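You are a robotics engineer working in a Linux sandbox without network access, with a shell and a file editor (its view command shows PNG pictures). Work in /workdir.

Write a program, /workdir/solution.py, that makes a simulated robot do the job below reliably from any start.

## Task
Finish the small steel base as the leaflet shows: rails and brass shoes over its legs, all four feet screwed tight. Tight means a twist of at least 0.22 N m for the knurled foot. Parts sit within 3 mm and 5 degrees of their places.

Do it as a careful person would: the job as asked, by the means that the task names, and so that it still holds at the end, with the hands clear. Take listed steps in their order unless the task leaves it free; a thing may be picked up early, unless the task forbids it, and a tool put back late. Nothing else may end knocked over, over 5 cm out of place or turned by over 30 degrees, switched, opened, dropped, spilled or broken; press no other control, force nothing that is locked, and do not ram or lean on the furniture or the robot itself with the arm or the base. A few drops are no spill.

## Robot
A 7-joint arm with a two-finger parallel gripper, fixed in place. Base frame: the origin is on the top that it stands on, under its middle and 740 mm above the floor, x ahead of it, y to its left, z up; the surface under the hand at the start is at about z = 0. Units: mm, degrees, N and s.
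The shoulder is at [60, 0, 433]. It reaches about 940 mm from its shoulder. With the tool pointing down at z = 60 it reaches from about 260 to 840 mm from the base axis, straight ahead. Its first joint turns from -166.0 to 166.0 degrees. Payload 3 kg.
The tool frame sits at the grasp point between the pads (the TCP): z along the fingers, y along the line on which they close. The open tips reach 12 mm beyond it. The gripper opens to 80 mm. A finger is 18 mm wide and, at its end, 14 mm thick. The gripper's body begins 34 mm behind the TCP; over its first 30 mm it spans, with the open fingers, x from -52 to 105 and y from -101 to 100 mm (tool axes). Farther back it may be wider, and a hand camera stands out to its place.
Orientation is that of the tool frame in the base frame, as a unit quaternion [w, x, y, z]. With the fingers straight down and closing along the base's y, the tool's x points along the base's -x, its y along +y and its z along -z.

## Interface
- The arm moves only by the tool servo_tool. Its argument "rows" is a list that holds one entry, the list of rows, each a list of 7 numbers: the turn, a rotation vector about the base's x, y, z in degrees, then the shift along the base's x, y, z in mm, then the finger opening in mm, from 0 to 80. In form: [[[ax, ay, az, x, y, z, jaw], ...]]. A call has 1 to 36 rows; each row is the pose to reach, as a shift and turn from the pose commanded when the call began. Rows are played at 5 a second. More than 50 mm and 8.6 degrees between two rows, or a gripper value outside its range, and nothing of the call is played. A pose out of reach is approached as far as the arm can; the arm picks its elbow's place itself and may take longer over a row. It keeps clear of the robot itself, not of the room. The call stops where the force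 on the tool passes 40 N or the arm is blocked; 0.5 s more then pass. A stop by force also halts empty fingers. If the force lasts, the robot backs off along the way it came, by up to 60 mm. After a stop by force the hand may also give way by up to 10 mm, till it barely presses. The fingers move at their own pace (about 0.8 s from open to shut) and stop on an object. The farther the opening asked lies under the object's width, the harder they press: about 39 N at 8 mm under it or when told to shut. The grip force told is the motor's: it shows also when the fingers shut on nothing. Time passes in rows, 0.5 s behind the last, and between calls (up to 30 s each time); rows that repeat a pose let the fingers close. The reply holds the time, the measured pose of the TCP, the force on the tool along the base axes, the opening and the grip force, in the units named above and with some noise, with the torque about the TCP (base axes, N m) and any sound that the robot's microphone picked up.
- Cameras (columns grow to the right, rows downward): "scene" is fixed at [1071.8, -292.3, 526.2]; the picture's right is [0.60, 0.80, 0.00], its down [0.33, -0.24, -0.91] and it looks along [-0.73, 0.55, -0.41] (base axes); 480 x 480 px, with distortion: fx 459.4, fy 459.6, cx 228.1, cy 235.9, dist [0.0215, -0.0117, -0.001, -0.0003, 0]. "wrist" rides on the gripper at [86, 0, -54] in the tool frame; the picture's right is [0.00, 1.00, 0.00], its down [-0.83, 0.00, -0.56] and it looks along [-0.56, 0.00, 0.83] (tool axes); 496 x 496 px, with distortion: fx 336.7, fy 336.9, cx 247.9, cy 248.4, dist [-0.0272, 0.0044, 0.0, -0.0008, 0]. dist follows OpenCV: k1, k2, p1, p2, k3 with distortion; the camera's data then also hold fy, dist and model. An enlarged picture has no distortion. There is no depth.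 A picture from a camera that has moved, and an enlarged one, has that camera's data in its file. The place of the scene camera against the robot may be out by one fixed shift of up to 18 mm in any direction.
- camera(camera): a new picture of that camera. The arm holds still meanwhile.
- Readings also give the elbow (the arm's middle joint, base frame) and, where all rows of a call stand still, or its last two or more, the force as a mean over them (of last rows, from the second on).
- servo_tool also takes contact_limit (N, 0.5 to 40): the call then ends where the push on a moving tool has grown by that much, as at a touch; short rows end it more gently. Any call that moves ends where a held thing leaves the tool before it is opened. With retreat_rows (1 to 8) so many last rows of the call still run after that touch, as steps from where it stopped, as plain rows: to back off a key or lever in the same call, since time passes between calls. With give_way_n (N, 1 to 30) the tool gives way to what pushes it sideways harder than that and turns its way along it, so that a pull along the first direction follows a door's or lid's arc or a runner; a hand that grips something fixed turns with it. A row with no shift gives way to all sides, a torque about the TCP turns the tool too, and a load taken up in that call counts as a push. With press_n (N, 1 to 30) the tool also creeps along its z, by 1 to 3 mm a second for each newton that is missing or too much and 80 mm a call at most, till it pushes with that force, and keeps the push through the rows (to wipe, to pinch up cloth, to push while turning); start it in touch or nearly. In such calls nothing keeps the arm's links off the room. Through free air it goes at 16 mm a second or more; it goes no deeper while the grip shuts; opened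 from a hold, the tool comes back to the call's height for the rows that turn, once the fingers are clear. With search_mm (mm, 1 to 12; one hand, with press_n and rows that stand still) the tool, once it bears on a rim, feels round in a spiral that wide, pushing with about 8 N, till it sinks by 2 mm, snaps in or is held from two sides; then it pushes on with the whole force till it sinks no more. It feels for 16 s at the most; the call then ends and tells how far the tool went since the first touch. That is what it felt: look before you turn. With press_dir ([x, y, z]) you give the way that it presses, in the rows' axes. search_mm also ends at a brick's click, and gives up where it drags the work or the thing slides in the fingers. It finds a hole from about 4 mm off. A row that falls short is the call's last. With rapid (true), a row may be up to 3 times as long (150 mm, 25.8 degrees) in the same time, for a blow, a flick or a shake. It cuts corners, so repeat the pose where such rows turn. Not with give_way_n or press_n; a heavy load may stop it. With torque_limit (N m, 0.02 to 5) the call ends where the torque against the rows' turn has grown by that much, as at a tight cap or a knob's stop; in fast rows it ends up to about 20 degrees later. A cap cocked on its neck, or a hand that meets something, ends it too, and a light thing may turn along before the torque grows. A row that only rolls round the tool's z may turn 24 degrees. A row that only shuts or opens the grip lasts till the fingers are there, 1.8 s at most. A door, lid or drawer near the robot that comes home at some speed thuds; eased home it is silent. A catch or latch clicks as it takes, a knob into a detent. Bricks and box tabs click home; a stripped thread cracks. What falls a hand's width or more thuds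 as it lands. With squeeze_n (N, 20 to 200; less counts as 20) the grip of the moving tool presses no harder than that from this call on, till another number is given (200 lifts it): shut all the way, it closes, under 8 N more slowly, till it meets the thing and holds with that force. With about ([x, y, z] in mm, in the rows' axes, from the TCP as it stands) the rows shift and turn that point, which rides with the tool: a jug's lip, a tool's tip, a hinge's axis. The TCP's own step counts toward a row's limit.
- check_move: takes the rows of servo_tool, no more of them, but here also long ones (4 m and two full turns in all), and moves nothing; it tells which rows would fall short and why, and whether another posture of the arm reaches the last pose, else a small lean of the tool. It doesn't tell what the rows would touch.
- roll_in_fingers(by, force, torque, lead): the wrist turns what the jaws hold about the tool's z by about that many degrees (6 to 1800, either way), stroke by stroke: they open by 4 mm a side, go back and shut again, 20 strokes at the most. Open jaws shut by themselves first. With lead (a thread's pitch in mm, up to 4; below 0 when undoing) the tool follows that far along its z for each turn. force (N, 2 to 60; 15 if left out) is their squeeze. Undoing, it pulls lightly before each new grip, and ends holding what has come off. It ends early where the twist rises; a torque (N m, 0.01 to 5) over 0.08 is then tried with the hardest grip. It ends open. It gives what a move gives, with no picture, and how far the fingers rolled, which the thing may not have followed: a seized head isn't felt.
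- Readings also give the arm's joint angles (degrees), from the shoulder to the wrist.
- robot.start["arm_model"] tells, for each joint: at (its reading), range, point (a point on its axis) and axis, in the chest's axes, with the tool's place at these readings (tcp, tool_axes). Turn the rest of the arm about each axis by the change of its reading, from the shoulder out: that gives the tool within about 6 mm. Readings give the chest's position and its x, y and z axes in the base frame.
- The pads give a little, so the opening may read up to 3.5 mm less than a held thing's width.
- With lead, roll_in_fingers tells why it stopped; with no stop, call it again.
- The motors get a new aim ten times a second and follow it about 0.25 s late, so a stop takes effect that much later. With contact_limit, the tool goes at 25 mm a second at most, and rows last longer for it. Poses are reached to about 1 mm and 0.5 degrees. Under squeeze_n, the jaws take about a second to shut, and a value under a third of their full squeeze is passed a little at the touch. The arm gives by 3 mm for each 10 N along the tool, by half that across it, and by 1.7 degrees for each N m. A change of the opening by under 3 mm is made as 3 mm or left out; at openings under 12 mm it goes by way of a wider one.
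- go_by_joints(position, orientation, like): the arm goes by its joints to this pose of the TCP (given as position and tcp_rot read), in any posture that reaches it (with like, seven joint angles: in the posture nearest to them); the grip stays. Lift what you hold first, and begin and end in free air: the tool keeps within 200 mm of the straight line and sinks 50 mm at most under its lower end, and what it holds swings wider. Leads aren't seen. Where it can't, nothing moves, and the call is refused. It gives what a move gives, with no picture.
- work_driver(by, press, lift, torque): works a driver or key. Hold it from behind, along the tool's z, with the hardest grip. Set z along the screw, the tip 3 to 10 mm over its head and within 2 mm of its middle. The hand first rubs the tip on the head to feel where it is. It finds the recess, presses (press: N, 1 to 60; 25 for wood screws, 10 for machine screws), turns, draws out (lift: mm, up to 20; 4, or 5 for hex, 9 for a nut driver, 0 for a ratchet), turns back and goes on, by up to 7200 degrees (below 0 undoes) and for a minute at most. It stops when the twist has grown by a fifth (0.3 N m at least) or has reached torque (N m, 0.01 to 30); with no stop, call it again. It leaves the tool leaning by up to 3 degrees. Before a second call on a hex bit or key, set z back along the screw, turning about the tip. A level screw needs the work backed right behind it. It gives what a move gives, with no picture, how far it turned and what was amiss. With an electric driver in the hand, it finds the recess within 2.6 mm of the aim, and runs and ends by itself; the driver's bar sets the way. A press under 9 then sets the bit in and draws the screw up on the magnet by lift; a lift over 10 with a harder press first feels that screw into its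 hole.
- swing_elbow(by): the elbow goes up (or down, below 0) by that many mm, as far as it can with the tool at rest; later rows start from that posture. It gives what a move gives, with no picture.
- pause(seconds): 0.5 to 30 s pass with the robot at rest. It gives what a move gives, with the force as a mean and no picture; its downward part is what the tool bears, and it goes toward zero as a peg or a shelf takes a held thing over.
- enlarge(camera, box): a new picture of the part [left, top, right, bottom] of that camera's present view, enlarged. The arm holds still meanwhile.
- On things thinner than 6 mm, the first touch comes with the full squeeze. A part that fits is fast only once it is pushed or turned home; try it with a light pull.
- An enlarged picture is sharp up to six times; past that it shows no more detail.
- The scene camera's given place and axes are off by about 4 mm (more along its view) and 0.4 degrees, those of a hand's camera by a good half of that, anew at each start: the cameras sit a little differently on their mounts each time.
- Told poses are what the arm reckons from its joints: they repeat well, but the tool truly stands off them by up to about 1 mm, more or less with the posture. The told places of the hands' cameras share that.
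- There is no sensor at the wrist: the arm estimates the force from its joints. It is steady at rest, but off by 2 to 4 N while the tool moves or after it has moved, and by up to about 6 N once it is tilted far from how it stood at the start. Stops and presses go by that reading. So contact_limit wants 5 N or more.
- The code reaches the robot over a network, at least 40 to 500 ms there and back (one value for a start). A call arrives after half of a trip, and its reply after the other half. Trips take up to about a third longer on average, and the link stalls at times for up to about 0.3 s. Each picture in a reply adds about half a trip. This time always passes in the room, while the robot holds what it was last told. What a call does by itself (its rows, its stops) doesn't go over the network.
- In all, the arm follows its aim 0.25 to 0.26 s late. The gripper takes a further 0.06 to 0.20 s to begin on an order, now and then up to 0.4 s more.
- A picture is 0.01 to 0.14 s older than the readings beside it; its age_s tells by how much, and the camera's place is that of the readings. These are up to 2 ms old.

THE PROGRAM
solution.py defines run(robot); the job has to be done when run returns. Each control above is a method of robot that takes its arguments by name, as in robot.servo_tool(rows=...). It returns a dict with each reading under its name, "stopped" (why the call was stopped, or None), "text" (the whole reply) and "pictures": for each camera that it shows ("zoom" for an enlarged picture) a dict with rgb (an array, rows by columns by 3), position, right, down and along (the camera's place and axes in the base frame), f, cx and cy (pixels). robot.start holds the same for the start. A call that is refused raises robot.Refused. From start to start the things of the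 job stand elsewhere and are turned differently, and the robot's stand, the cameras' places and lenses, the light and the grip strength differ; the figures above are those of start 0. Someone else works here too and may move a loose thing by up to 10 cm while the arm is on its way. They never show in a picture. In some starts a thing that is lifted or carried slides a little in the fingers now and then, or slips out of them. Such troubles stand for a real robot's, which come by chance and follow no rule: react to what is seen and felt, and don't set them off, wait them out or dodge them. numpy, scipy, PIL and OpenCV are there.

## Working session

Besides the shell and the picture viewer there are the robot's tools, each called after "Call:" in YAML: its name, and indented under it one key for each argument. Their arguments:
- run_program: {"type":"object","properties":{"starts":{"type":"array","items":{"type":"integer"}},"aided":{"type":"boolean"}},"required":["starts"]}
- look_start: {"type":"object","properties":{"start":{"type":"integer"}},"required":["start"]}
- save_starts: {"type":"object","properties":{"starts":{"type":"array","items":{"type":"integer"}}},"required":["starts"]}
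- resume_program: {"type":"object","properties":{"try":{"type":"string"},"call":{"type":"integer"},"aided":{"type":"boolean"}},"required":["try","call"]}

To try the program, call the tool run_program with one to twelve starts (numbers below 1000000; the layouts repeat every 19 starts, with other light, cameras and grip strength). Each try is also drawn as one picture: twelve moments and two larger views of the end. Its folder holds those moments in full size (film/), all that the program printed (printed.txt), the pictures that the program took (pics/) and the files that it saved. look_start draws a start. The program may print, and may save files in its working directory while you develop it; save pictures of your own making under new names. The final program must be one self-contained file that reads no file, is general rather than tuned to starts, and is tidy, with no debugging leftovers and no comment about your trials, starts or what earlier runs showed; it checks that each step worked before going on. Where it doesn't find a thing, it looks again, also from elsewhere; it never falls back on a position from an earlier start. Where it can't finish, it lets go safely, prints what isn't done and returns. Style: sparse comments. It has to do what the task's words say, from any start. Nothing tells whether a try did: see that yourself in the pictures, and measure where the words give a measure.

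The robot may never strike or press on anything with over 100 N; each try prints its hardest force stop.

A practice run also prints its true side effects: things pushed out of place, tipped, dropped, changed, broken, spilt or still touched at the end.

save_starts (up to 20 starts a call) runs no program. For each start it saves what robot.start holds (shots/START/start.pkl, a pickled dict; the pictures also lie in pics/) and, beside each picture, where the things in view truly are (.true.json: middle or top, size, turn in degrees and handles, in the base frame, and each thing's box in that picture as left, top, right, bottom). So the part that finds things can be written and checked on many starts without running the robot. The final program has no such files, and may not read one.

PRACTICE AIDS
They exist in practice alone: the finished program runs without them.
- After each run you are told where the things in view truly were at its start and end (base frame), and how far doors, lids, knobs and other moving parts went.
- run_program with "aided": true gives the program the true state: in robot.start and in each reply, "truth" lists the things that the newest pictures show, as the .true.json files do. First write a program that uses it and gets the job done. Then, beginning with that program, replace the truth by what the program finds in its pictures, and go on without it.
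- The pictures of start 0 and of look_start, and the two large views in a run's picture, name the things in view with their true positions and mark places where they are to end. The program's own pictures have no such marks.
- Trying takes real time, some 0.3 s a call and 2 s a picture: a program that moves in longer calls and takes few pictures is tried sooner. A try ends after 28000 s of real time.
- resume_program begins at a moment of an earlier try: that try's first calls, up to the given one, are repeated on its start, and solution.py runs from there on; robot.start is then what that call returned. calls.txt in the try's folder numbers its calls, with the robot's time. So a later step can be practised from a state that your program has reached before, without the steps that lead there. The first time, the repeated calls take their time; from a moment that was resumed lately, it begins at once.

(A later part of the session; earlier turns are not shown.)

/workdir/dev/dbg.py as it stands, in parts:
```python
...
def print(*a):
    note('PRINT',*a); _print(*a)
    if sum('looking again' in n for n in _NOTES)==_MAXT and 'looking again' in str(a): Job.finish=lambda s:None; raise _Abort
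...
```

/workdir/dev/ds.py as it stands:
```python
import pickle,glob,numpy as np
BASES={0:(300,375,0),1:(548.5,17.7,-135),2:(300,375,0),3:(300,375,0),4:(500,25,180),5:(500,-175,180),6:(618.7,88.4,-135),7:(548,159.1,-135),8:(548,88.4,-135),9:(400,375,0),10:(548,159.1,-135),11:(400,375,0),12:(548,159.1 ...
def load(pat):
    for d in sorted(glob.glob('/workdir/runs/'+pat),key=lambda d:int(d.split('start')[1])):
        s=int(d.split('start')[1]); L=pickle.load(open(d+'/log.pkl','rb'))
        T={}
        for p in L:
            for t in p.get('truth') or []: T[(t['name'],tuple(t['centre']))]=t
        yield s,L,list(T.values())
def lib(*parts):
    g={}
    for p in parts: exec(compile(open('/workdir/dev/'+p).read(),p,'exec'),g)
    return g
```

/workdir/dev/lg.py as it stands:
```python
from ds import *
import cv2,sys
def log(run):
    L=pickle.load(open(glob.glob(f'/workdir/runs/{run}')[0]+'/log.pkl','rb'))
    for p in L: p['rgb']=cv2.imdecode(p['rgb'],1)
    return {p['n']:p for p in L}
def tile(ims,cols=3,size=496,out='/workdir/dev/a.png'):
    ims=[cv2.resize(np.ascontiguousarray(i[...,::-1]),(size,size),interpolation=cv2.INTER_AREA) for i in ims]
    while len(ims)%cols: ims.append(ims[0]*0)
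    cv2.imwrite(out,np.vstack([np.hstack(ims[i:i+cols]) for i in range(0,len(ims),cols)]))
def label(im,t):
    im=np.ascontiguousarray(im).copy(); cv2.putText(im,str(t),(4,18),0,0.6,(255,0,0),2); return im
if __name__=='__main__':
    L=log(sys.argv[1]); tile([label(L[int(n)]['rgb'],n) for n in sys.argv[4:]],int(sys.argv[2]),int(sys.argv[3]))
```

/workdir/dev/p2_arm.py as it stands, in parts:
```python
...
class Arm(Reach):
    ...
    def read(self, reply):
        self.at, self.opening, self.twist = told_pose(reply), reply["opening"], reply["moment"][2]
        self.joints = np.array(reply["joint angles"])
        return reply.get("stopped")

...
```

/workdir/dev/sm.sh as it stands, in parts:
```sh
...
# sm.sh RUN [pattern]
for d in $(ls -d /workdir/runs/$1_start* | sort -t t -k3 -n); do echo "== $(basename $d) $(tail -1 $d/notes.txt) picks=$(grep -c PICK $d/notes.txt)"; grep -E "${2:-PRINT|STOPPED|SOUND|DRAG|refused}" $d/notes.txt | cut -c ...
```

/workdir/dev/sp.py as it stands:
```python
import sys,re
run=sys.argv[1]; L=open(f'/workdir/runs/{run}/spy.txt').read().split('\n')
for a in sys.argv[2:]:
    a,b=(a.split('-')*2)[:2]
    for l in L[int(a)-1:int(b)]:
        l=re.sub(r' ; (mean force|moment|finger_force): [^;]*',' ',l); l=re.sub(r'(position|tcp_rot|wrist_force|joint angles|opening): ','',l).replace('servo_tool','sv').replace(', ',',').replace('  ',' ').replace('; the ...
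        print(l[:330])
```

```bash
cd /workdir/dev; cat > mv.py <<'EOF'
# mv.py RUN : when did the base (truth) move
import pickle,glob,sys,numpy as np
for d in sorted(glob.glob(f'/workdir/runs/{sys.argv[1]}*'),key=lambda d:int(d.split('start')[1])):
    L=pickle.load(open(d+'/log.pkl','rb')); last=None; out=[]; pn=0
    for p in L:
        T=[t for t in p['truth'] or [] if 'base' in t['name']]
        if not T: continue
        c=np.array([*T[0]['centre'][:2],T[0]['yaw']])
        if last is not None:
            e=c-last; e[2]=(e[2]+180)%360-180
            if np.hypot(*e[:2])>2.5 or abs(e[2])>1.5: out.append(f"{pn}-{p['n']}:{e.astype(int).tolist()}")
        last,pn=c,p['n']
    print(d[-7:],*out)
EOF
python3 mv.py 021; grep -A22 -m1 "stroke" /workdir/runs/021_start42/notes.txt | cut -c1-150
```

```text
start38 500-607:[24, 11, -2]
start39
start41
start42
start44
start45
start46
start47
start51
start52 770-883:[0, -7, 2]
start54
start56
362 t=774 c=53 stroke 0.04 [0.13 0.05 0.03 0.06 0.11] 34.5 [-0.46 -0.59 -0.16]
369 t=785 c=53 stroke 0.1 [0.08 0.02 0.03 0.02 0.03] 34.4 [-1.26 -0.19 -0.56]
376 t=796 c=53 stroke 0.04 [ 0.07  0.05  0.1  -0.03  0.01] 34.5 [-1.36  0.01 -0.26]
383 t=808 c=53 stroke -0.01 [ 0.03 -0.01  0.05  0.01  0.09] 34.4 [-0.96  0.01 -0.16]
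390 t=820 c=53 stroke 0.04 [ 0.11  0.12 -0.02  0.    0.05] 34.3 [-1.26  0.31 -0.06]
397 t=831 c=53 stroke 0.07 [-0.04  0.05  0.05  0.17 -0.04] 34.6 [-1.76  0.31  0.94]
404 t=843 c=53 stroke 0.0 [ 0.02  0.11  0.07 -0.1  -0.02] 34.5 [-1.26 -0.49 -0.46]
411 t=854 c=53 stroke 0.03 [ 0.06  0.06  0.05  0.05 -0.04] 34.6 [-1.36 -0.09 -0.56]
418 t=865 c=53 stroke -0.01 [ 0.08  0.1  -0.04  0.1  -0.02] 34.6 [-1.06 -0.19 -0.06]
425 t=876 c=53 stroke -0.08 [0.1  0.03 0.08 0.25 0.3 ] 34.6 [-0.96  0.01 -0.16]
432 t=887 c=53 stroke 0.01 [ 0.31  0.3   0.4   0.44 -0.05] 34.5 [-0.56 -0.59  0.34]
439 t=899 c=53 stroke -0.01 [0.25 0.24 0.38 0.38 0.3 ] 34.5 [-0.46 -0.49  0.74]
446 t=910 c=53 stroke 0.02 [0.28 0.24 0.35 0.34 0.44] 34.5 [-0.26 -0.69  0.64]
452 t=920 c=53 spot foot's head 0.84 [-2.1  1.7 -1.7]
454 t=922 c=53 spot foot's head 0.92 [ 0.1  0.3 -0.3]
454 t=922 c=53 foot 0 [-2.15  1.79  1.38]
454 t=922 c=54 PICK foot [232. 265.  27.] 2 grip [-0.  0. -5.] tilt 0 jaw 50 lifts 2
459 t=931 c=54 locate foot 0.99 [-0.4  1.3 -0.7]
461 t=940 c=54 shut 34.5
463 t=943 c=54 grip 0.97 0.97 1 [ 0.31  0.41 -0.21] 0.8
466 t=952 c=55 spot shoe's bore 0.71 [-0.1 -2.7  0. ]
468 t=955 c=55 spot shoe's bore 0.95 [0.2 0.1 0. ]
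468 t=955 c=55 SLOT 1 90 [array([-0.1, -2.6,  0.3])]
```

```bash
cd /workdir/dev; sed -n '/^49[0-9] /,/^64[0-9] /p' /workdir/runs/021_start38/notes.txt | cut -c1-150 | sed 's/ c=[0-9]*//' | head -60; python3 sp.py 021_start38 585-597
```

```text
491 t=986 grip 0.91 0.91 1 [-0.31 -0.12  0.33] 0.7
492 t=988 over [-0.21  0.04 19.66] 0.05
493 t=990 sink 1.0 [-0.38 -0.05]
494 t=990 grip 0.96 0.96 1 [ 0.12  0.02 -0.1 ] 0.5
494 t=990 entered 6.3 0.4
498 t=997 spot foot's head 0.93 [ 0.8 -1.2  3.2]
500 t=1000 spot foot's head 0.97 [ 0.1 -0.1  0.4]
500 t=1000 foot 2 [ 0.82 -1.18  6.43]
509 t=1015 stroke -0.13 [-0.04 -0.08 -0.11 -0.05 -0.12] 34.3 [-2.02 -0.93  0.21]
516 t=1026 stroke -0.07 [-0.2  -0.12 -0.07 -0.13 -0.15] 34.3 [-2.12 -0.93 -0.09]
523 t=1036 stroke -0.05 [-0.26  0.   -0.17 -0.1  -0.02] 34.3 [-1.82 -0.83 -0.29]
530 t=1047 stroke -0.07 [-0.11 -0.06  0.03 -0.02 -0.19] 34.3 [-2.32 -0.73  0.31]
537 t=1057 stroke -0.02 [-0.13 -0.18 -0.01 -0.09 -0.16] 34.3 [-2.02 -0.93 -0.19]
544 t=1067 stroke -0.12 [-0.24 -0.08 -0.12 -0.13 -0.11] 34.5 [-2.02 -0.53 -0.29]
551 t=1078 stroke -0.17 [ 0.05 -0.17 -0.1   0.02 -0.07] 34.5 [-1.22 -0.53 -0.59]
558 t=1089 stroke -0.1 [-0.03  0.01 -0.18 -0.15 -0.25] 34.5 [-0.32 -0.33 -0.79]
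565 t=1099 stroke -0.1 [-0.16 -0.01  0.01  0.03 -0.04] 34.5 [-0.92 -1.03 -0.29]
572 t=1110 stroke -0.16 [-0.15 -0.14 -0.21  0.1   0.09] 34.3 [-2.52 -0.13 -0.09]
579 t=1121 stroke -0.09 [0.25 0.25 0.16 0.21 0.33] 34.3 [-0.42  1.17 -0.19]
586 t=1132 stroke -0.18 [0.19 0.32 0.08 0.23 0.19] 34.3 [0.08 1.37 0.11]
593 t=1143 STOPPED stopped in row 2: the held thing left the tool; the commanded pose is now the measured one
593 t=1143 PRINT the arm was stopped: stopped in row 2: the held thing left the tool; looking again
601 t=1158 fit_rails 0.75 [326.81 384.91 140.  ] -2.3
607 t=1168 spot foot's head 0.93 [ 1.5 -1.  -2.6]
609 t=1170 spot foot's head 0.99 [ 0.1 -0.4  0. ]
609 t=1170 foot 2 [ 1.45 -0.96 -0.22]
618 t=1186 stroke -0.03 [0.19 0.21 0.28 0.13 0.31] 34.5 [-0.26  1.07  0.56]
625 t=1196 stroke -0.08 [0.26 0.12 0.35 0.15 0.3 ] 34.5 [-1.06  1.07  0.56]
632 t=1206 stroke -0.1 [0.23 0.28 0.25 0.46 0.2 ] 34.3 [-0.36  1.07  0.46]
639 t=1215 stroke -0.21 [0.29 0.24 0.34 0.31 0.25] 34.5 [-1.16  0.67  0.26]
645 t=1224 spot foot's head 0.93 [-0.4  0.6 -2.9]
585 sv {} rows=2 | t: 1130.8 ; [177.5,293.5,157.9] ; [-0.001,-0.565,0.825,-0.001] ; [-9.8,-1.8,6.3] ; 34.5 ; [37.8,6.3,23.5,168.6,-23.7,6.2,16.0]
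586 sv {} rows=2 | t: 1131.8 ; [179.6,295.0,158.2] ; [0.0,-0.33,0.944,0.001] ; [-2.4,3.2,-1.0] ; 34.3 ; [44.5,6.0,18.1,168.7,-18.4,5.7,42.3]
587 sv {} rows=9 | t: 1134.5 ; [179.3,293.9,158.5] ; [-0.002,0.997,0.073,-0.001] ; [-0.5,2.3,0.4] ; 48.3 ; [11.1,9.8,44.2,166.4,-45.6,9.1,-88.3]
588 sv {'squeeze_n': 26.0} rows=4 | t: 1136.3 ; [179.2,293.8,158.6] ; [-0.002,0.998,0.07,-0.001] ; [-1.1,-0.8,3.7] ; moment: [-0.14,-0.22,-0.1] ; 34.5 ; [11.0,9.7,44.4,166.4,-45.1,9.3,-88.3]
589 sv {} rows=2 | t: 1137.4 ; [179.9,292.8,158.1] ; [-0.001,0.982,-0.188,-0.002] ; [-0.4,1.0,0.0] ; 34.5 ; [17.4,8.5,39.1,167.2,-39.7,8.0,-62.6]
590 sv {} rows=2 | t: 1138.6 ; [179.0,292.4,158.0] ; [0.0,0.899,-0.438,0.0] ; [-3.1,-0.5,0.2] ; 34.3 ; [24.6,7.4,33.5,167.8,-34.4,7.2,-36.0]
591 sv {} rows=2 | t: 1139.6 ; [177.6,292.3,158.0] ; [0.001,0.759,-0.651,0.0] ; [-5.4,-1.9,0.9] ; 34.5 ; [31.2,6.7,28.6,168.4,-29.0,6.6,-10.2]
592 sv {} rows=2 | t: 1140.7 ; [177.5,293.3,158.2] ; [0.001,-0.564,0.826,0.0] ; [-9.3,-1.6,5.2] ; 34.0 ; [38.1,6.3,23.1,168.7,-24.2,5.9,16.5]
593 sv {} rows=2 | t: 1142.7 ; [178.5,291.8,158.1] ; [0.002,-0.321,0.947,-0.002] ; [-3.1,-0.2,-0.4] ; 0.0 ; [45.6,5.7,16.9,169.1,-19.4,5.9,44.3] ; stopped in row 2: the held thing left the tool
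594 sv {} rows=2 | t: 1143.8 ; [178.5,291.8,158.1] ; [0.002,-0.321,0.947,-0.002] ; [-2.7,-0.4,-0.2] ; moment: [-0.11,-0.04,-0.12] ; 0.0 ; [45.6,5.7,16.9,169.1,-19.5,5.8,44.3]
595 sv {} rows=4 | t: 1145.5 ; [178.4,291.8,158.0] ; [0.002,-0.321,0.947,-0.002] ; [0.4,2.2,-0.7] ; moment: [-0.23,-0.01,-0.11] ; 12.0 ; [45.6,5.7,16.9,169.1,-19.5,5.8,44.4]
596 sv {} rows=16 | t: 1149.3 ; [178.2,292.0,237.9] ; [0.002,-0.321,0.947,-0.002] ; [-1.4,1.0,0.0] ; 12.0 ; [49.0,-17.1,23.6,171.0,15.2,25.6,20.4]
597 sv {} rows=2 | t: 1150.4 ; [184.1,306.4,305.4] ; [0.003,-0.321,0.947,-0.001] ; [-0.7,1.7,-1.4] ; 80.0 ; [49.6,-28.4,21.6,166.3,14.9,41.2,20.0]
```

```bash
cd /workdir/dev; cat > st.py <<'EOF'
import glob,re,sys,numpy as np
for d in sorted(glob.glob(f'/workdir/runs/{sys.argv[1]}*'),key=lambda d:int(d.split('start')[1])):
    spy=open(d+'/spy.txt').read().split('\n'); cur=[]; out=[]
    for l in open(d+'/notes.txt'):
        if ' stroke ' in l:
            v=[float(x) for x in re.findall(r'-?\d+\.\d*',l.split('stroke')[1])]; cur.append(v); n=int(l.split()[0])
        elif cur:
            c=np.array(cur); b=c[:,0].mean(); m=c[:,1:6].mean(1)-b
            ff=re.search(r'finger_force: ([\d.]+)',spy[n-1]); j=re.search(r'joint angles: \[([^\]]*)',spy[n-1])[1].split(',')
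            out.append(f"n{len(c)} F{ff and ff[1]} J6={float(j[5]):.0f} free {m[:-4].mean() if len(m)>4 else 0:.2f} last {np.round(m[-4:],2)} off {np.hypot(c[:,7],c[:,8]).max():.1f}"); cur=[]
    print(d[-7:],*out,sep='\n   ')
EOF
python3 st.py 021
```

```text
start38
   n13 F26.1 J6=19 free 0.02 last [0.01 0.36 0.39 0.38] off 2.0
   n12 F26.0 J6=6 free 0.00 last [0.07 0.04 0.34 0.31] off 2.5
   n4 F25.9 J6=8 free 0.00 last [0.33 0.34 0.39 0.39] off 1.5
   n12 F25.9 J6=32 free 0.05 last [0.04 0.14 0.38 0.44] off 3.0
   n13 F25.1 J6=24 free 0.03 last [0.02 0.36 0.31 0.29] off 1.8
start39
start41
   n12 F23.6 J6=18 free -0.01 last [-0.07  0.15  0.41  0.39] off 1.2
   n13 F23.8 J6=30 free -0.02 last [0.01 0.37 0.46 0.38] off 1.0
   n13 F23.7 J6=18 free -0.03 last [0.09 0.31 0.45 0.43] off 1.0
   n12 F24.2 J6=5 free 0.05 last [0.03 0.16 0.4  0.46] off 1.8
start42
   n13 F19.9 J6=8 free 0.02 last [0.13 0.26 0.29 0.31] off 1.8
   n13 F20.6 J6=32 free 0.01 last [0.05 0.27 0.29 0.31] off 1.1
   n13 F19.4 J6=30 free 0.04 last [0.09 0.31 0.39 0.34] off 1.8
   n13 F20.3 J6=6 free 0.01 last [0.01 0.27 0.31 0.29] off 0.9
start44
   n13 F25.9 J6=35 free -0.03 last [0.   0.35 0.38 0.33] off 0.9
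   n13 F24.4 J6=46 free 0.04 last [0.13 0.41 0.44 0.48] off 1.0
   n13 F26.0 J6=16 free -0.03 last [0.06 0.26 0.39 0.36] off 1.6
   n13 F24.4 J6=24 free 0.02 last [0.12 0.44 0.31 0.45] off 1.4
start45
   n13 F23.7 J6=9 free 0.01 last [0.09 0.27 0.45 0.5 ] off 1.6
   n13 F24.3 J6=32 free -0.01 last [0.08 0.32 0.42 0.38] off 1.7
start46
start47
   n13 F21.8 J6=22 free 0.01 last [-0.01  0.32  0.27  0.37] off 0.6
   n13 F22.0 J6=10 free 0.02 last [0.06 0.35 0.45 0.44] off 0.7
   n13 F21.8 J6=37 free 0.00 last [0.09 0.37 0.35 0.38] off 1.0
start51
   n13 F20.1 J6=6 free 0.01 last [0.07 0.38 0.29 0.25] off 1.8
   n13 F19.9 J6=33 free 0.01 last [0.07 0.2  0.23 0.24] off 1.6
   n13 F21.3 J6=28 free 0.03 last [0.08 0.24 0.23 0.26] off 1.5
start52
   n12 F24.1 J6=10 free -0.00 last [-0.03  0.16  0.33  0.38] off 1.2
   n13 F24.2 J6=32 free -0.00 last [0.01 0.25 0.38 0.35] off 1.2
   n13 F24.0 J6=39 free 0.04 last [0.11 0.25 0.37 0.27] off 0.8
   n15 F22.4 J6=19 free -0.01 last [0.09 0.34 0.27 0.32] off 3.9
start54
start56
   n13 F26.2 J6=9 free 0.01 last [0.05 0.37 0.37 0.34] off 0.9
   n13 F26.0 J6=32 free -0.02 last [-0.    0.31  0.36  0.33] off 1.3
   n13 F26.1 J6=40 free 0.02 last [0.08 0.37 0.42 0.38] off 1.7
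   n13 F26.3 J6=17 free 0.04 last [0.13 0.39 0.45 0.43] off 1.7
```

```bash
cd /workdir/dev; cat > tw.py <<'EOF'
# true turn of each foot between its drop-in and the end (deg beyond 1440)
import pickle,glob,sys,re,numpy as np
for d in sorted(glob.glob(f'/workdir/runs/{sys.argv[1]}*'),key=lambda d:int(d.split('start')[1])):
    L=pickle.load(open(d+'/log.pkl','rb')); feet=[]; by=0
    for p in L:
        for t in p['truth'] or []:
            if 'base' in t['name']: by=t['yaw']
        for t in p['truth'] or []:
            if 'foot' in t['name'] and 140<t['centre'][2]<154 and t['tilt']<8:
                f=next((f for f in feet if np.hypot(*(np.array(t['centre'][:2])-f[-1][0]))<45),None)
                if f is None: feet.append(f:=[])
                f.append((np.array(t['centre'][:2]),t['centre'][2],t['yaw']-by,p['n']))
    out=[]
    for f in feet:
        hi=[x for x in f if x[1]>=150]; lo=[x for x in f if x[1]<148]
        if hi and lo: out.append(f"{(hi[-1][2]-lo[-1][2])%360:.0f}(z{hi[-1][1]:.0f})")
    ff=[float(x) for x in re.findall(r'finger_force: ([\d.]+)',open(d+'/spy.txt').read())]
    print(d[-7:],'grip',max(ff),*out)
EOF
python3 tw.py 021
```

```text
start38 grip 26.8 138(z151) 137(z151) 123(z151) 130(z151)
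start39 grip 0.2
start41 grip 30.8 123(z151) 138(z151) 151(z151) 134(z151)
start42 grip 20.8 115(z151) 119(z151) 112(z151) 143(z151)
start44 grip 33.5 132(z151) 137(z151) 134(z151) 137(z151)
start45 grip 41.7 138(z151) 138(z151)
start46 grip 42.7
start47 grip 22.8 135(z151) 124(z151) 124(z151)
start51 grip 37.7 121(z151) 114(z151) 118(z151)
start52 grip 24.9 117(z151) 127(z151) 127(z151)
start54 grip 26.5
start56 grip 26.8 133(z151) 167(z151) 133(z151) 145(z151)
```

```bash
cd /workdir/dev; cat > nt.sh <<'EOF'
#!/bin/bash
# nt.sh RUN_startN a b : notes between call numbers
awk -v a=$2 -v b=$3 '$1>=a && $1<=b' /workdir/runs/$1/notes.txt | sed 's/ c=[0-9]*//; s/array(//g' | grep -v " stroke " | cut -c1-${4:-150}
EOF
chmod +x nt.sh; ./nt.sh 021_start39 45 68; python3 sp.py 021_start39 60-66; echo; ./nt.sh 021_start45 632 660; echo; ./nt.sh 021_start45 200 216;  python3 sp.py 021_start45 404-408
```

```text
45 t=62 identify short maple rail [0.9] [ 442. -174.    7.] 0
46 t=62 identify short maple rail [0.89] [ 382. -274.    8.] 0
47 t=62 identify brass shoe [0.81 0.42 0.42 0.41 0.46] [490. 178.  17.] 0
48 t=62 identify brass shoe [0.81 0.43 0.44 0.17 0.48] [398. 183.  17.] 0
49 t=62 identify brass shoe [0.54 0.28 0.26 0.42 0.44] [531. 245.  17.] 0
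50 t=62 identify brass shoe [0.8  0.42 0.42 0.4  0.47] [425. 259.  17.] 0
51 t=62 identify foot [0.94 0.31 0.14 0.28 0.49] [223. 119.  27.] 3
52 t=62 identify foot [0.94 0.24 0.23 0.32 0.47] [334.  84.  27.] 4
53 t=62 identify foot [0.99 0.15 0.12 0.2  0.51] [416. 118.  27.] 2
54 t=62 identify foot [ 0.55 -0.11  0.07 -0.06 -0.44] [257. -44.  32.] 4
57 t=74 identify brass shoe [0.84 0.28 0.21 0.42 0.47] [425. 261.  17.] 0
58 t=74 identify brass shoe [0.82 0.41 0.41 0.48 0.46] [532. 247.  17.] 0
59 t=74 identify foot [0.99 0.31 0.25 0.38 0.51] [223. 120.  27.] 1
60 t=74 identify foot [0.93 0.39 0.36 0.31 0.47] [334.  85.  27.] 1
61 t=74 identify foot [0.99 0.38 0.36 0.33 0.5 ] [416. 119.  27.] 3
62 t=74 identify foot [ 0.24  0.2   0.18  0.02 -0.39] [258. -42.  31.] 4
63 t=74 identify foot [0.13 0.03 0.08 0.05 0.01] [1167.  310.   27.] 1
64 t=74 identify foot [ 0.47  0.5  -0.3  -0.29 -0.55] [592. -21.  18.] 99
65 t=74 identify foot [ 0.41 -0.06 -0.13 -0.05 -0.38] [501. -98.  27.] 3
65 t=74 route -26 14 (1, True, 8)
65 t=74 PRINT no free way for the hand was found
68 t=85 PRINT Not done: 2 x long walnut rail not fitted, 2 x short maple rail not fitted, 4 x brass shoe not fitted, 4 x foot not fitted, 4 x foot not
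68 t=85 real 127
60 enlarge {'camera': 'wrist','box': [217,369,301,453]} rows= | 5.79 times; it has an f,cx and cy of its own
61 enlarge {'camera': 'wrist','box': [218,330,302,414]} rows= | 5.83 times; it has an f,cx and cy of its own
62 enlarge {'camera': 'wrist','box': [256,412,340,496]} rows= | 5.70 times; it has an f,cx and cy of its own
63 enlarge {'camera': 'wrist','box': [268,0,352,84]} rows= | 5.69 times; it has an f,cx and cy of its own
64 enlarge {'camera': 'wrist','box': [300,281,384,365]} rows= | 5.83 times; it has an f,cx and cy of its own
65 enlarge {'camera': 'wrist','box': [321,332,405,416]} rows= | 5.78 times; it has an f,cx and cy of its own
66 sv {} rows=2 | t: 82.8 ; [624.3,240.2,688.0] ; [-0.056,0.937,0.192,0.288] ; [-0.7,1.0,2.4] ; moment: [-0.43,-0.04,0.26] ; 79.9 ; [16.8,-8.5,5.8,102.9,0.9,51.4,-180.7]

635 t=1250 spot foot's head 0.98 [ 0.6 -0.8 -2.6]
637 t=1252 spot foot's head 0.9 [ 0.1 -0.5  0.7]
637 t=1252 foot 2 [ 0.7  -0.79  0.46]
637 t=1252 PICK foot [233. 118.  31.] 3 grip [-0. -0. -4.] tilt 15 jaw 50 lifts 2
642 t=1262 locate foot 0.56 [-4.2 -1.7  0.4]
643 t=1262 identify foot [0.52 0.24 0.19 0.25 0.27] [229. 116.  31.] 2
643 t=1262 PRINT the foot isn't where it was; looking again
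650 t=1276 fit_rails 0.93 [546.19 155.4  140.  ] -135.1
653 t=1280 identify foot [0.87 0.38 0.34 0.21 0.37] [234. 117.  31.] 3
653 t=1280 PICK foot [234. 117.  31.] 3 grip [-0. -0. -4.] tilt 15 jaw 50 lifts 2
658 t=1296 locate foot 0.53 [-4.3 -1.9  0.3]
659 t=1296 identify foot [0.54 0.29 0.23 0.23 0.24] [230. 117.  30.] 2
659 t=1296 PRINT the foot isn't where it was; looking again

201 t=417 spot ring 0.92 [ 0.3 -0.1  0. ]
203 t=421 spot ring 0.8 [-0.1  0.2  0. ]
203 t=421 SLOT 1 180 [[-0.1,  0. , -0. ]), [-0.2,  0.2, -0. ])]
205 t=425 grip 0.77 0.77 10 [ 0.36 -0.19 -0.17] 1.1
206 t=428 over [ 0.43  0.25 51.47] 0.22
207 t=430 sink 45.5 [-0.18  0.24]
208 t=432 sink 45.5 [0.02 0.24]
210 t=440 sink 45.3 [ 0.12 -0.26]
211 t=442 sink 45.1 [ 0.32 -0.16]
213 t=451 sink 45.0 [0.22 0.34]
215 t=454 grip 0.77 0.79 10 [ 0.01 -0.07 -0.63] 0.4
215 t=454 PRINT the short maple rail didn't go onto its leg; looking again
404 enlarge {'camera': 'wrist','box': [121,239,367,485]} rows= | 1.98 times; it has an f,cx and cy of its own
405 sv {} rows=8 | t: 873.3 ; [399.8,125.3,176.5] ; [0.005,-0.381,0.924,-0.011] ; [-1.3,0.3,0.3] ; moment: [0.18,-0.07,0.08] ; 34.3 ; [28.0,5.1,-7.6,162.7,-3.0,11.5,-21.5]
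406 sv {'contact_limit': 6} rows=7 | t: 875.6 ; [400.0,125.7,161.9] ; [0.007,-0.381,0.924,-0.013] ; [1.3,-1.5,1.1] ; 34.3 ; [27.9,8.6,-7.3,162.2,-2.5,8.5,-21.6] ; stops so far: 1,the hardest at 40 N ; stopped in row 7: the force on the tool passed its limit at 40 N (the readings are from after the stop)
407 enlarge {'camera': 'wrist','box': [122,240,366,484]} rows= | 2.00 times; it has an f,cx and cy of its own
408 sv {} rows=4 | t: 878.2 ; [400.0,125.7,161.8] ; [0.007,-0.38,0.925,-0.013] ; [1.2,-1.3,-0.1] ; moment: [0.38,-0.02,0.02] ; 46.2 ; [27.9,8.6,-7.3,162.2,-2.5,8.4,-21.6] ; stops so far: 1,the hardest at 40 N
```

```bash
cd /workdir/dev; ./nt.sh 021_start46 305 346; echo; ./nt.sh 021_start47 750 800; echo; ./nt.sh 021_start47 360 374
```

```text
306 t=704 grip 0.76 0.77 10 [ 0.75  0.06 -0.7 ] 2.4
308 t=708 spot ring 0.99 [1.2 1.2 0. ]
310 t=710 spot ring 0.92 [-0.7 -0.3  0. ]
310 t=710 SLOT 0 180 [[1.2, 1.4, 0.9])]
312 t=715 grip 0.73 0.73 10 [ 0.21  0.03 -0.09] 0.7
313 t=718 over [ 0.22 -0.17 37.48] -0.24
314 t=720 sink 32.1 [0.17 0.03]
315 t=722 sink 32.1 [0.17 0.13]
317 t=731 sink 31.4 [-0.93 -1.67]
318 t=732 sink 31.5 [-1.03 -1.37]
320 t=742 sink 31.8 [0.67 0.53]
322 t=744 grip 0.78 0.8 10 [-0.09  0.01 -0.05] 0.4
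324 t=748 spot ring 0.99 [ 0.1 -0.3  0. ]
326 t=751 spot ring 0.94 [0.1 0.6 0. ]
326 t=751 SLOT 0 180 [[-0.2, -0.3, -0.7])]
328 t=754 grip 0.74 0.74 10 [ 0.05 -0.01 -0.04] 0.4
329 t=757 over [-0.28 -0.33 37.64] -0.13
330 t=759 sink 32.8 [0.68 0.04]
331 t=761 sink 32.8 [0.58 0.44]
333 t=770 sink 32.0 [-0.52 -0.96]
334 t=772 sink 32.4 [-0.32 -0.86]
336 t=781 sink 32.4 [ 0.68 -0.36]
338 t=784 grip 0.75 0.76 10 [ 0.12  0.03 -0.17] 0.4
338 t=784 PRINT the brass shoe didn't go onto its leg; looking again
340 t=790 PRINT there is no room to put the brass shoe down; looking again
342 t=794 PRINT there is no room to put the brass shoe down; looking again
344 t=798 PRINT there is no room to put the brass shoe down; looking again
346 t=802 PRINT there is no room to put the brass shoe down; looking again
346 t=802 real 822

763 t=1286 spot foot's head 0.89 [ 0.3  1.  -2.7]
765 t=1288 spot foot's head 0.92 [-0.5 -0.7  1.2]
765 t=1288 foot 0 [0.02 0.94 0.56]
765 t=1288 PICK foot [684.  37.  18.] 96 grip [ 0. -0. -8.] tilt 42 jaw 50 lifts 2
770 t=1296 locate foot 0.92 [ 1.  -1.1 -0. ]
772 t=1304 shut 34.3
774 t=1307 grip 0.73 0.8 10 [-0.07  0.73 -0.73] 2.3
774 t=1307 PRINT the shoe's bore wasn't seen; looking again
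776 t=1312 SET DOWN 96 [684.  35.  19.]
786 t=1332 fit_rails 0.76 [401.13 379.07 140.  ] -0.4
789 t=1335 identify foot [0.24 0.74 0.48 0.28 0.35] [686.  38.  18.] 96
789 t=1335 PICK foot [686.  38.  18.] 96 grip [ 0.  0. -8.] tilt 42 jaw 50 lifts 2
794 t=1347 locate foot 0.89 [ 0.7 -1.1  0.4]
796 t=1355 shut 34.5
798 t=1358 grip 0.83 0.83 10 [-0.23  0.47 -0.31] 1.8
798 t=1358 PRINT the shoe's bore wasn't seen; looking again
800 t=1363 SET DOWN 96 [687.  36.  19.]

360 t=693 sink 0.0 [0.15 0.38]
361 t=693 grip 0.98 0.98 1 [ 0.37  0.02 -0.11] 0.5
361 t=693 entered 0.9 0.2
364 t=698 height brass shoe 3 0.88 1.0 [ 0.74  1.46 -0.72]
364 t=698 PICK foot [692.  90.  27.] 0 grip [-0.  0. -5.] tilt 0 jaw 50 lifts 2
369 t=707 locate foot 0.99 [ 1.3 -0.6  0.2]
371 t=715 shut 0.0
373 t=719 PRINT the fingers missed the foot; looking again
```

```bash
cd /workdir/dev; cat > ml.py <<'EOF'
# ml.py cols size RUN_startN:n ... pictures from several logs
from lg import *
ims=[]; cache={}
for a in sys.argv[3:]:
    r,n=a.split(':'); L=cache.get(r) or cache.setdefault(r,log(r.replace('_','_start')))
    for k in n.split(','): ims.append(label(L[int(k)]['rgb'],r[4:]+':'+k))
tile(ims,int(sys.argv[1]),int(sys.argv[2]))
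EOF
python3 ml.py 4 372 021_39:54,62 021_45:642,643,205,215 021_46:312,322 021_47:369,774; python3 sp.py 021_start47 369-373; python3 - <<'EOF'
from lg import *
L=log('021_start47')
for n in (364,369,380,381,382,383):
    if n in L: print(n,[(t['centre'],t['tilt']) for t in L[n]['truth'] if 'foot' in t['name']])
L=log('021_start46')
for n in (306,312,322,338): print(n,L[n]['tcp'],L[n]['quat'],[(t['centre'],t['yaw'],t['tilt']) for t in L[n]['truth'] if 'base' in t['name'] or 'shoe' in t['name'] and t['centre'][2]>126])
EOF
```

```text
369 camera {'camera': 'wrist'} rows= | taken
370 sv {'contact_limit': 7} rows=27 | t: 712.9 ; [693.7,89.3,30.0] ; [-0.002,-0.26,0.966,0.0] ; [0.3,1.0,1.5] ; 50.0 ; [7.7,55.5,0.3,97.9,-0.7,26.8,-21.6]
371 sv {'squeeze_n': 200} rows=4 | t: 715.2 ; [693.7,89.3,30.0] ; [-0.002,-0.26,0.966,0.0] ; [0.3,1.1,1.5] ; moment: [0.03,-0.02,0.08] ; 0.0 ; [7.7,55.5,0.3,97.9,-0.7,26.8,-21.6]
372 sv {} rows=4 | t: 717.0 ; [693.7,89.3,30.0] ; [-0.002,-0.26,0.966,0.0] ; [0.3,1.1,1.5] ; moment: [0.03,-0.01,0.08] ; 50.2 ; [7.7,55.5,0.3,97.9,-0.7,26.8,-21.6]
373 sv {} rows=6 | t: 718.8 ; [693.1,89.4,92.0] ; [0.0,-0.26,0.966,0.0] ; [1.7,0.2,-2.1] ; 50.2 ; [7.5,46.8,0.5,103.0,-0.8,30.2,-21.6]
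364 [([692.0, 89.0, 18.0], 0), ([582.0, 133.0, 18.0], 0), ([415.0, 163.0, 18.0], 0), ([717.0, 210.0, 22.0], 0)]
369 [([692.0, 89.0, 18.0], 0), ([582.0, 133.0, 18.0], 0), ([415.0, 163.0, 18.0], 0), ([717.0, 210.0, 22.0], 0)]
380 [([686.0, 45.0, 18.0], 96), ([582.0, 133.0, 18.0], 0), ([415.0, 163.0, 18.0], 0), ([717.0, 210.0, 22.0], 0)]
382 [([686.0, 45.0, 18.0], 96), ([582.0, 133.0, 18.0], 0), ([415.0, 163.0, 18.0], 0), ([717.0, 210.0, 22.0], 0)]
383 [([686.0, 45.0, 18.0], 96), ([582.0, 133.0, 18.0], 0), ([415.0, 163.0, 18.0], 0), ([717.0, 210.0, 22.0], 0)]
306 [515.4, -56.1, 190.3] [-0.395, -0.35, 0.834, -0.163] [([517.0, -55.0, 185.0], -45.0, 4), ([548.0, 90.0, 70.0], -135.0, 0)]
312 [517.0, -54.7, 185.9] [-0.382, -0.361, 0.838, -0.147] [([518.0, -53.0, 181.0], -44.0, 6), ([548.0, 90.0, 70.0], -135.0, 0)]
322 [516.7, -54.4, 188.5] [-0.385, -0.364, 0.836, -0.144] [([518.0, -53.0, 184.0], -44.0, 6), ([548.0, 90.0, 70.0], -135.0, 0)]
338 [516.4, -54.6, 187.6] [-0.383, -0.367, 0.836, -0.139] [([517.0, -53.0, 183.0], -44.0, 6), ([548.0, 90.0, 70.0], -135.0, 0)]
```

View /workdir/dev/a.png

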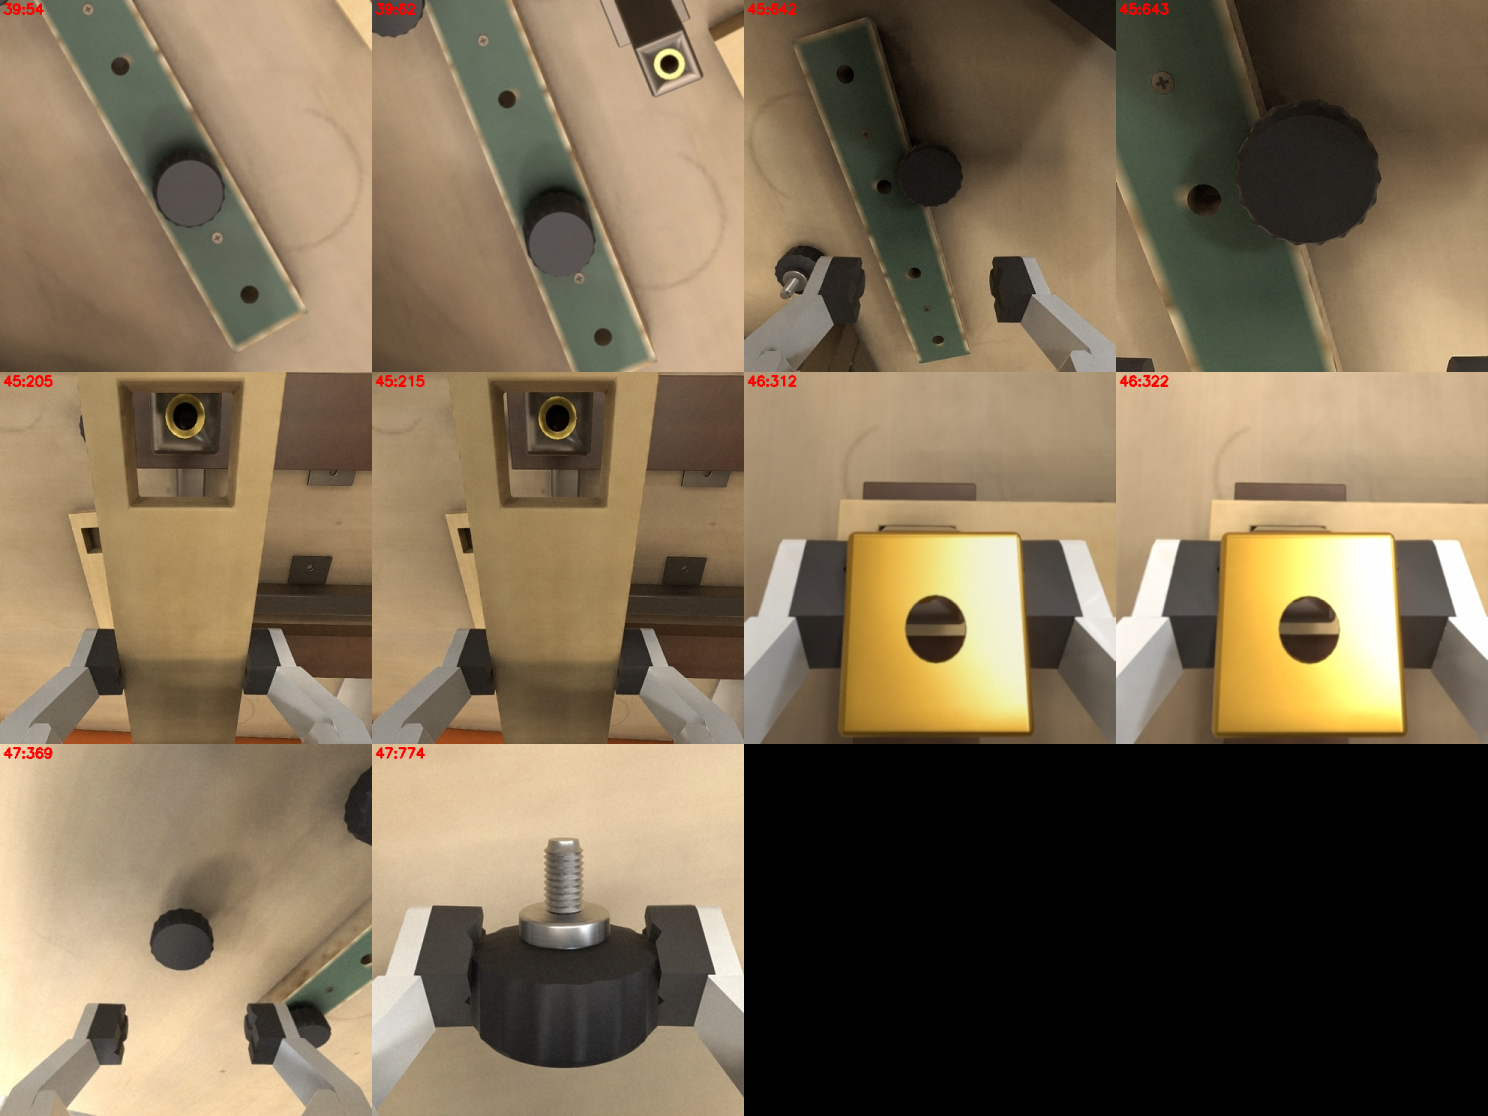

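```bash
cd /workdir/dev; ./nt.sh 021_start44 660 680 | tail -9; echo; ./nt.sh 021_start51 430 452 | tail -8;  ./nt.sh 021_start51 590 610 | tail -8; ./nt.sh 021_start51 735 762; echo; ./nt.sh 021_start52 580 597 | tail -6; echo; ./nt.sh 021_start56 660 672; python3 sp.py 021_start56 666-669
```

```text
670 t=1195 spot shoe's bore 0.98 [-2.1 -1.4  0. ]
672 t=1197 spot shoe's bore 0.95 [ 0.3 -0.3  0. ]
672 t=1197 SLOT 0 30 [[-1.9, -1. , -0.6])]
674 t=1199 grip 0.67 0.8 10 [-3.94  0.1   2.68] 1.9
675 t=1202 over [-0.03  0.   19.81] -0.1
676 t=1204 sink 1.7 [-0.18  0.43]
677 t=1204 grip 0.32 0.37 34 [ 1.25 -0.09 -0.34] 1.4
677 t=1204 PRINT the foot wasn't made out in the fingers; looking again
679 t=1211 SET DOWN 0 [ 610. -181.   28.]

443 t=769 spot shoe's bore 0.95 [ 0.2 -0.4  0. ]
443 t=769 SLOT 1 120 [[-0.4, -0.2,  0.3])]
445 t=770 grip 0.86 0.86 1 [-0.11  0.    0.09] 0.1
446 t=773 over [ 0.11  0.44 20.24] 0.01
447 t=775 sink 0.1 [ 0.32 -0.27]
448 t=775 grip 0.57 0.59 34 [-0.04  0.03 -0.01] 0.3
448 t=775 PRINT the foot wasn't made out in the fingers; looking again
450 t=781 SET DOWN 0 [ 773. -153.   30.]
598 t=1006 shut 34.2
600 t=1009 grip 0.79 0.81 10 [ 3.2  -0.19 -0.54] 0.7
603 t=1020 spot shoe's bore 0.92 [ 1.4 -0.2  0. ]
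605 t=1022 spot shoe's bore 0.95 [-0.2 -0.1  0. ]
605 t=1022 SLOT 2 0 [[ 1.4, -0.2, -0.2])]
607 t=1024 grip 0.49 0.54 34 [-1.98  0.11  1.86] 0.8
607 t=1024 PRINT the foot wasn't made out in the fingers; looking again
609 t=1030 SET DOWN 0 [727. -18.  31.]
747 t=1231 spot foot's head 0.98 [-0.7  0.3 -2.9]
749 t=1233 spot foot's head 0.91 [-0.2 -0.4 -0.1]
749 t=1233 foot 2 [-0.62  0.21 -0.61]
749 t=1233 PRINT no way was found to take the foot; looking again
756 t=1249 fit_rails 0.8 [ 497.05 -172.27  140.  ] 179.9
761 t=1253 identify foot [0.25 0.75 0.32 0.35 0.27] [302. -69.  18.] 95
761 t=1253 PRINT no way was found to take the foot; looking again

591 t=1052 over [-0.57  0.42 20.04] 0.07
592 t=1054 sink 5.4 [ 0.16 -0.15]
593 t=1055 sink 1.2 [-0.14  0.15]
594 t=1055 grip 0.56 0.57 34 [ 0.46 -0.   -0.04] 0.2
594 t=1055 PRINT the foot wasn't made out in the fingers; looking again
596 t=1062 SET DOWN 0 [670. -35.  30.]

660 t=1123 spot foot's head 0.99 [ 0.3 -0.7 -2.2]
662 t=1125 spot foot's head 0.95 [-0.5 -0.2 -0.1]
662 t=1125 foot 1 [ 0.21 -0.6   0.01]
662 t=1125 PICK foot [176.  88.  27.] 0 grip [-0. -0. -5.] tilt 42 jaw 50 lifts 2
667 t=1134 locate foot 0.82 [-2.  -0.2 -0.5]
670 t=1144 PRINT the fingers met something on the way to the foot; looking again
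666 check_move {} rows=5 | every row is in reach
667 camera {'camera': 'wrist'} rows= | taken
668 sv {'contact_limit': 7} rows=31 | t: 1141.2 ; [177.6,88.1,32.9] ; [-0.359,-0.001,0.933,0.0] ; [2.0,-0.2,1.5] ; 50.4 ; [18.2,37.3,7.2,160.9,31.6,24.2,-8.4] ; stopped in row 28: the force on the tool changed by as much as was asked; the commanded pose now lies on the row's line,as far along as the tool got
669 sv {'contact_limit': 6} rows=3 | t: 1142.3 ; [177.6,88.3,32.9] ; [-0.359,-0.001,0.933,0.0] ; [1.8,0.4,1.1] ; 50.4 ; [18.2,37.3,7.2,160.9,31.6,24.2,-8.4] ; stopped in row 2: the force on the tool changed by as much as was asked; the commanded pose now lies on the row's line,as far along as the tool got
```

```bash
cd /workdir/dev; ./nt.sh 021_start54 205 268; python3 sp.py 021_start54 213-216; echo; ./nt.sh 021_start38 186 206;  python3 sp.py 021_start38 193-194; echo; ./nt.sh 021_start41 88 110;  python3 sp.py 021_start41 96-97
```

```text
205 t=394 height short maple rail 1 0.88 0.62 [-0.46  0.78 -0.15]
205 t=394 PICK brass shoe [ 449. -229.   17.] 0 grip [ 0.  0. -8.] tilt 0 jaw 44 lifts 2
210 t=402 locate brass shoe 0.99 [-0.2  1.3 -1.2]
212 t=411 shut 30.1
214 t=414 grip 0.98 0.98 1 [-0.12  0.87 -1.45] 0.4
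215 t=416 STOPPED stopped in row 10: the held thing left the tool; the commanded pose is now the measured one
215 t=416 SOUND [('heard', 'thud')]
215 t=416 PRINT the arm was stopped: stopped in row 10: the held thing left the tool; looking again
223 t=429 fit_rails 0.84 [ 300.06 -406.89  140.  ] 134.8
226 t=433 identify brass shoe [0.84 0.42 0.43 0.14 0.57] [ 460. -347.   17.] 0
227 t=433 identify brass shoe [0.85 0.51 0.51 0.4  0.6 ] [ 446. -305.   17.] 0
228 t=433 identify foot [0.99 0.38 0.4  0.3  0.48] [331. -11.  26.] 2
229 t=433 identify foot [0.22 0.69 0.36 0.29 0.28] [ 317. -104.   18.] 95
229 t=433 PICK brass shoe [ 530. -330.   17.] 0 grip [ 0.  0. -8.] tilt 0 jaw 44 lifts 2
234 t=448 locate brass shoe 0.97 [-0.4  0.7 -0.7]
236 t=457 shut 30.1
238 t=460 grip 0.97 0.97 1 [-0.74  0.93 -0.96] 0.3
240 t=466 spot ring 0.8 [-0.6  0.9  0. ]
242 t=468 spot ring 0.86 [ 0.3 -0.3  0. ]
242 t=468 SLOT 1 0 [[-0.4,  0.9,  0.2])]
244 t=470 grip 0.97 0.97 1 [-0.52  0.02  0.28] 0.6
245 t=473 over [-0.04  0.29 37.25] -0.09
246 t=477 sink 0.4 [ 0.24 -0.41]
247 t=477 grip 0.95 0.95 1 [ 0.35 -0.05 -0.2 ] 0.1
247 t=477 entered 1.0 0.1
250 t=482 height brass shoe 1 0.91 1.0 [ 0.13  0.29 -1.1 ]
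250 t=482 PICK brass shoe [ 460. -347.   17.] 0 grip [ 0.  0. -8.] tilt 15 jaw 51 lifts 2
255 t=496 locate brass shoe 0.9 [-0.8  1.2 -0.8]
255 t=496 locate brass shoe 0.84 [-0.4  1.2 -0.3]
255 t=496 locate brass shoe 0.67 [-0.7  0.4 -0.8]
255 t=496 no room
255 t=496 PRINT no way was found to take the brass shoe; looking again
262 t=533 fit_rails 0.81 [ 300.13 -406.63  140.  ] 134.8
265 t=537 identify foot [0.99 0.4  0.37 0.31 0.47] [243.   6.  26.] 1
266 t=537 identify foot [0.99 0.4  0.4  0.4  0.48] [331. -11.  27.] 1
267 t=537 identify foot [0.27 0.71 0.45 0.26 0.26] [ 317. -104.   18.] 95
267 t=537 PRINT no way was found to take the brass shoe; looking again
213 sv {} rows=10 | t: 413.5 ; [448.4,-227.6,115.1] ; [0.0,0.34,0.941,0.0] ; [0.5,-0.4,-0.1] ; moment: [-0.02,0.0,0.05] ; 30.1 ; [-30.1,25.2,-0.1,144.0,0.5,10.8,8.9]
214 enlarge {'camera': 'wrist','box': [117,246,361,490]} rows= | 2.00 times; it has an f,cx and cy of its own
215 sv {} rows=28 | t: 416.4 ; [459.3,-305.0,215.0] ; [0.0,0.35,0.937,0.002] ; [0.7,-0.3,0.3] ; 0.0 ; [-33.9,14.3,-3.3,137.0,2.0,28.9,2.1] ; heard: thud ; stopped in row 10: the held thing left the tool
216 sv {} rows=2 | t: 417.5 ; [459.3,-305.0,215.0] ; [0.0,0.35,0.937,0.001] ; [0.9,-0.3,0.6] ; moment: [0.03,0.12,0.17] ; 0.0 ; [-33.8,14.2,-3.4,137.1,1.9,28.7,2.2]

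187 t=410 spot ring 0.58 [-0.1 -0.8  0. ]
187 t=410 SLOT 1 0 [[ 0.3,  0.1, -1.5]), [ 0.2, -0.7, -1.5])]
187 t=410 PICK short maple rail [504. 382.   6.] 0 grip [-12.   0.   1.] tilt 10 jaw 58 lifts 2
192 t=417 locate short maple rail 0.95 [ 0.5  0.3 -0.2]
194 t=426 shut 0.0
196 t=430 PRINT the fingers missed the short maple rail; looking again
203 t=442 fit_rails 0.81 [300.36 375.62 140.  ] 0.3
206 t=446 identify short maple rail [0.03] [495. 395.   7.] 0
193 sv {'contact_limit': 7} rows=27 | t: 424.0 ; [504.0,371.3,14.1] ; [-0.062,-0.697,0.712,-0.06] ; [-0.6,0.8,1.7] ; 58.7 ; [42.8,52.8,-2.1,106.1,-11.9,28.3,-36.5]
194 sv {'squeeze_n': 200} rows=4 | t: 426.0 ; [504.0,371.4,14.0] ; [-0.062,-0.697,0.712,-0.06] ; [-0.4,0.9,1.7] ; moment: [-0.01,-0.05,-0.02] ; 0.0 ; [42.8,52.8,-2.1,106.1,-11.9,28.3,-36.5]

90 t=199 spot ring 0.99 [0.2 0.4 0. ]
90 t=199 SLOT 0 180 [[ 0.4, -0.2, -0.6]), [ 0.6,  0.3, -0.6])]
90 t=199 PICK long walnut rail [ -2. 328.   5.] 0 grip [75.  0.  1.] tilt 10 jaw 58 lifts 3
95 t=210 locate long walnut rail 0.83 [-0.8  0.3 -0.7]
97 t=219 shut 0.0
99 t=223 PRINT the fingers missed the long walnut rail; looking again
104 t=234 spot ring 0.89 [ 0.1 -4.7  0. ]
105 t=234 spot ring 0.87 [ 0.7 -4.3  0. ]
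106 t=234 spot ring 0.71 [ 0.7 -4.1  0. ]
107 t=234 spot ring 0.8 [-0.3 -4.7  0. ]
110 t=240 identify long walnut rail [0.04] [-18. 330.   7.] 0
96 sv {'contact_limit': 7} rows=27 | t: 216.7 ; [5.5,402.9,13.7] ; [-0.058,0.742,0.665,0.066] ; [0.5,0.3,2.3] ; 58.0 ; [115.8,48.2,-20.8,144.2,-31.4,-23.4,-130.6]
97 sv {'squeeze_n': 200} rows=4 | t: 218.9 ; [5.1,402.5,13.6] ; [-0.057,0.742,0.665,0.063] ; [-1.1,-0.6,4.2] ; moment: [0.09,0.18,-0.05] ; 0.0 ; [114.9,48.0,-20.3,144.0,-32.1,-22.8,-130.4]
```

```bash
cd /workdir/dev; python3 ml.py 4 372 021_44:674,677 021_51:445,448,600,607,761 021_52:594 021_56:667 021_54:255,263 021_51:757
```

```text
Traceback (most recent call last):
  File "/workdir/dev/ml.py", line 6, in <module>
    for k in n.split(','): ims.append(label(L[int(k)]['rgb'],r[4:]+':'+k))
                                            ~^^^^^^^^
KeyError: 263
```

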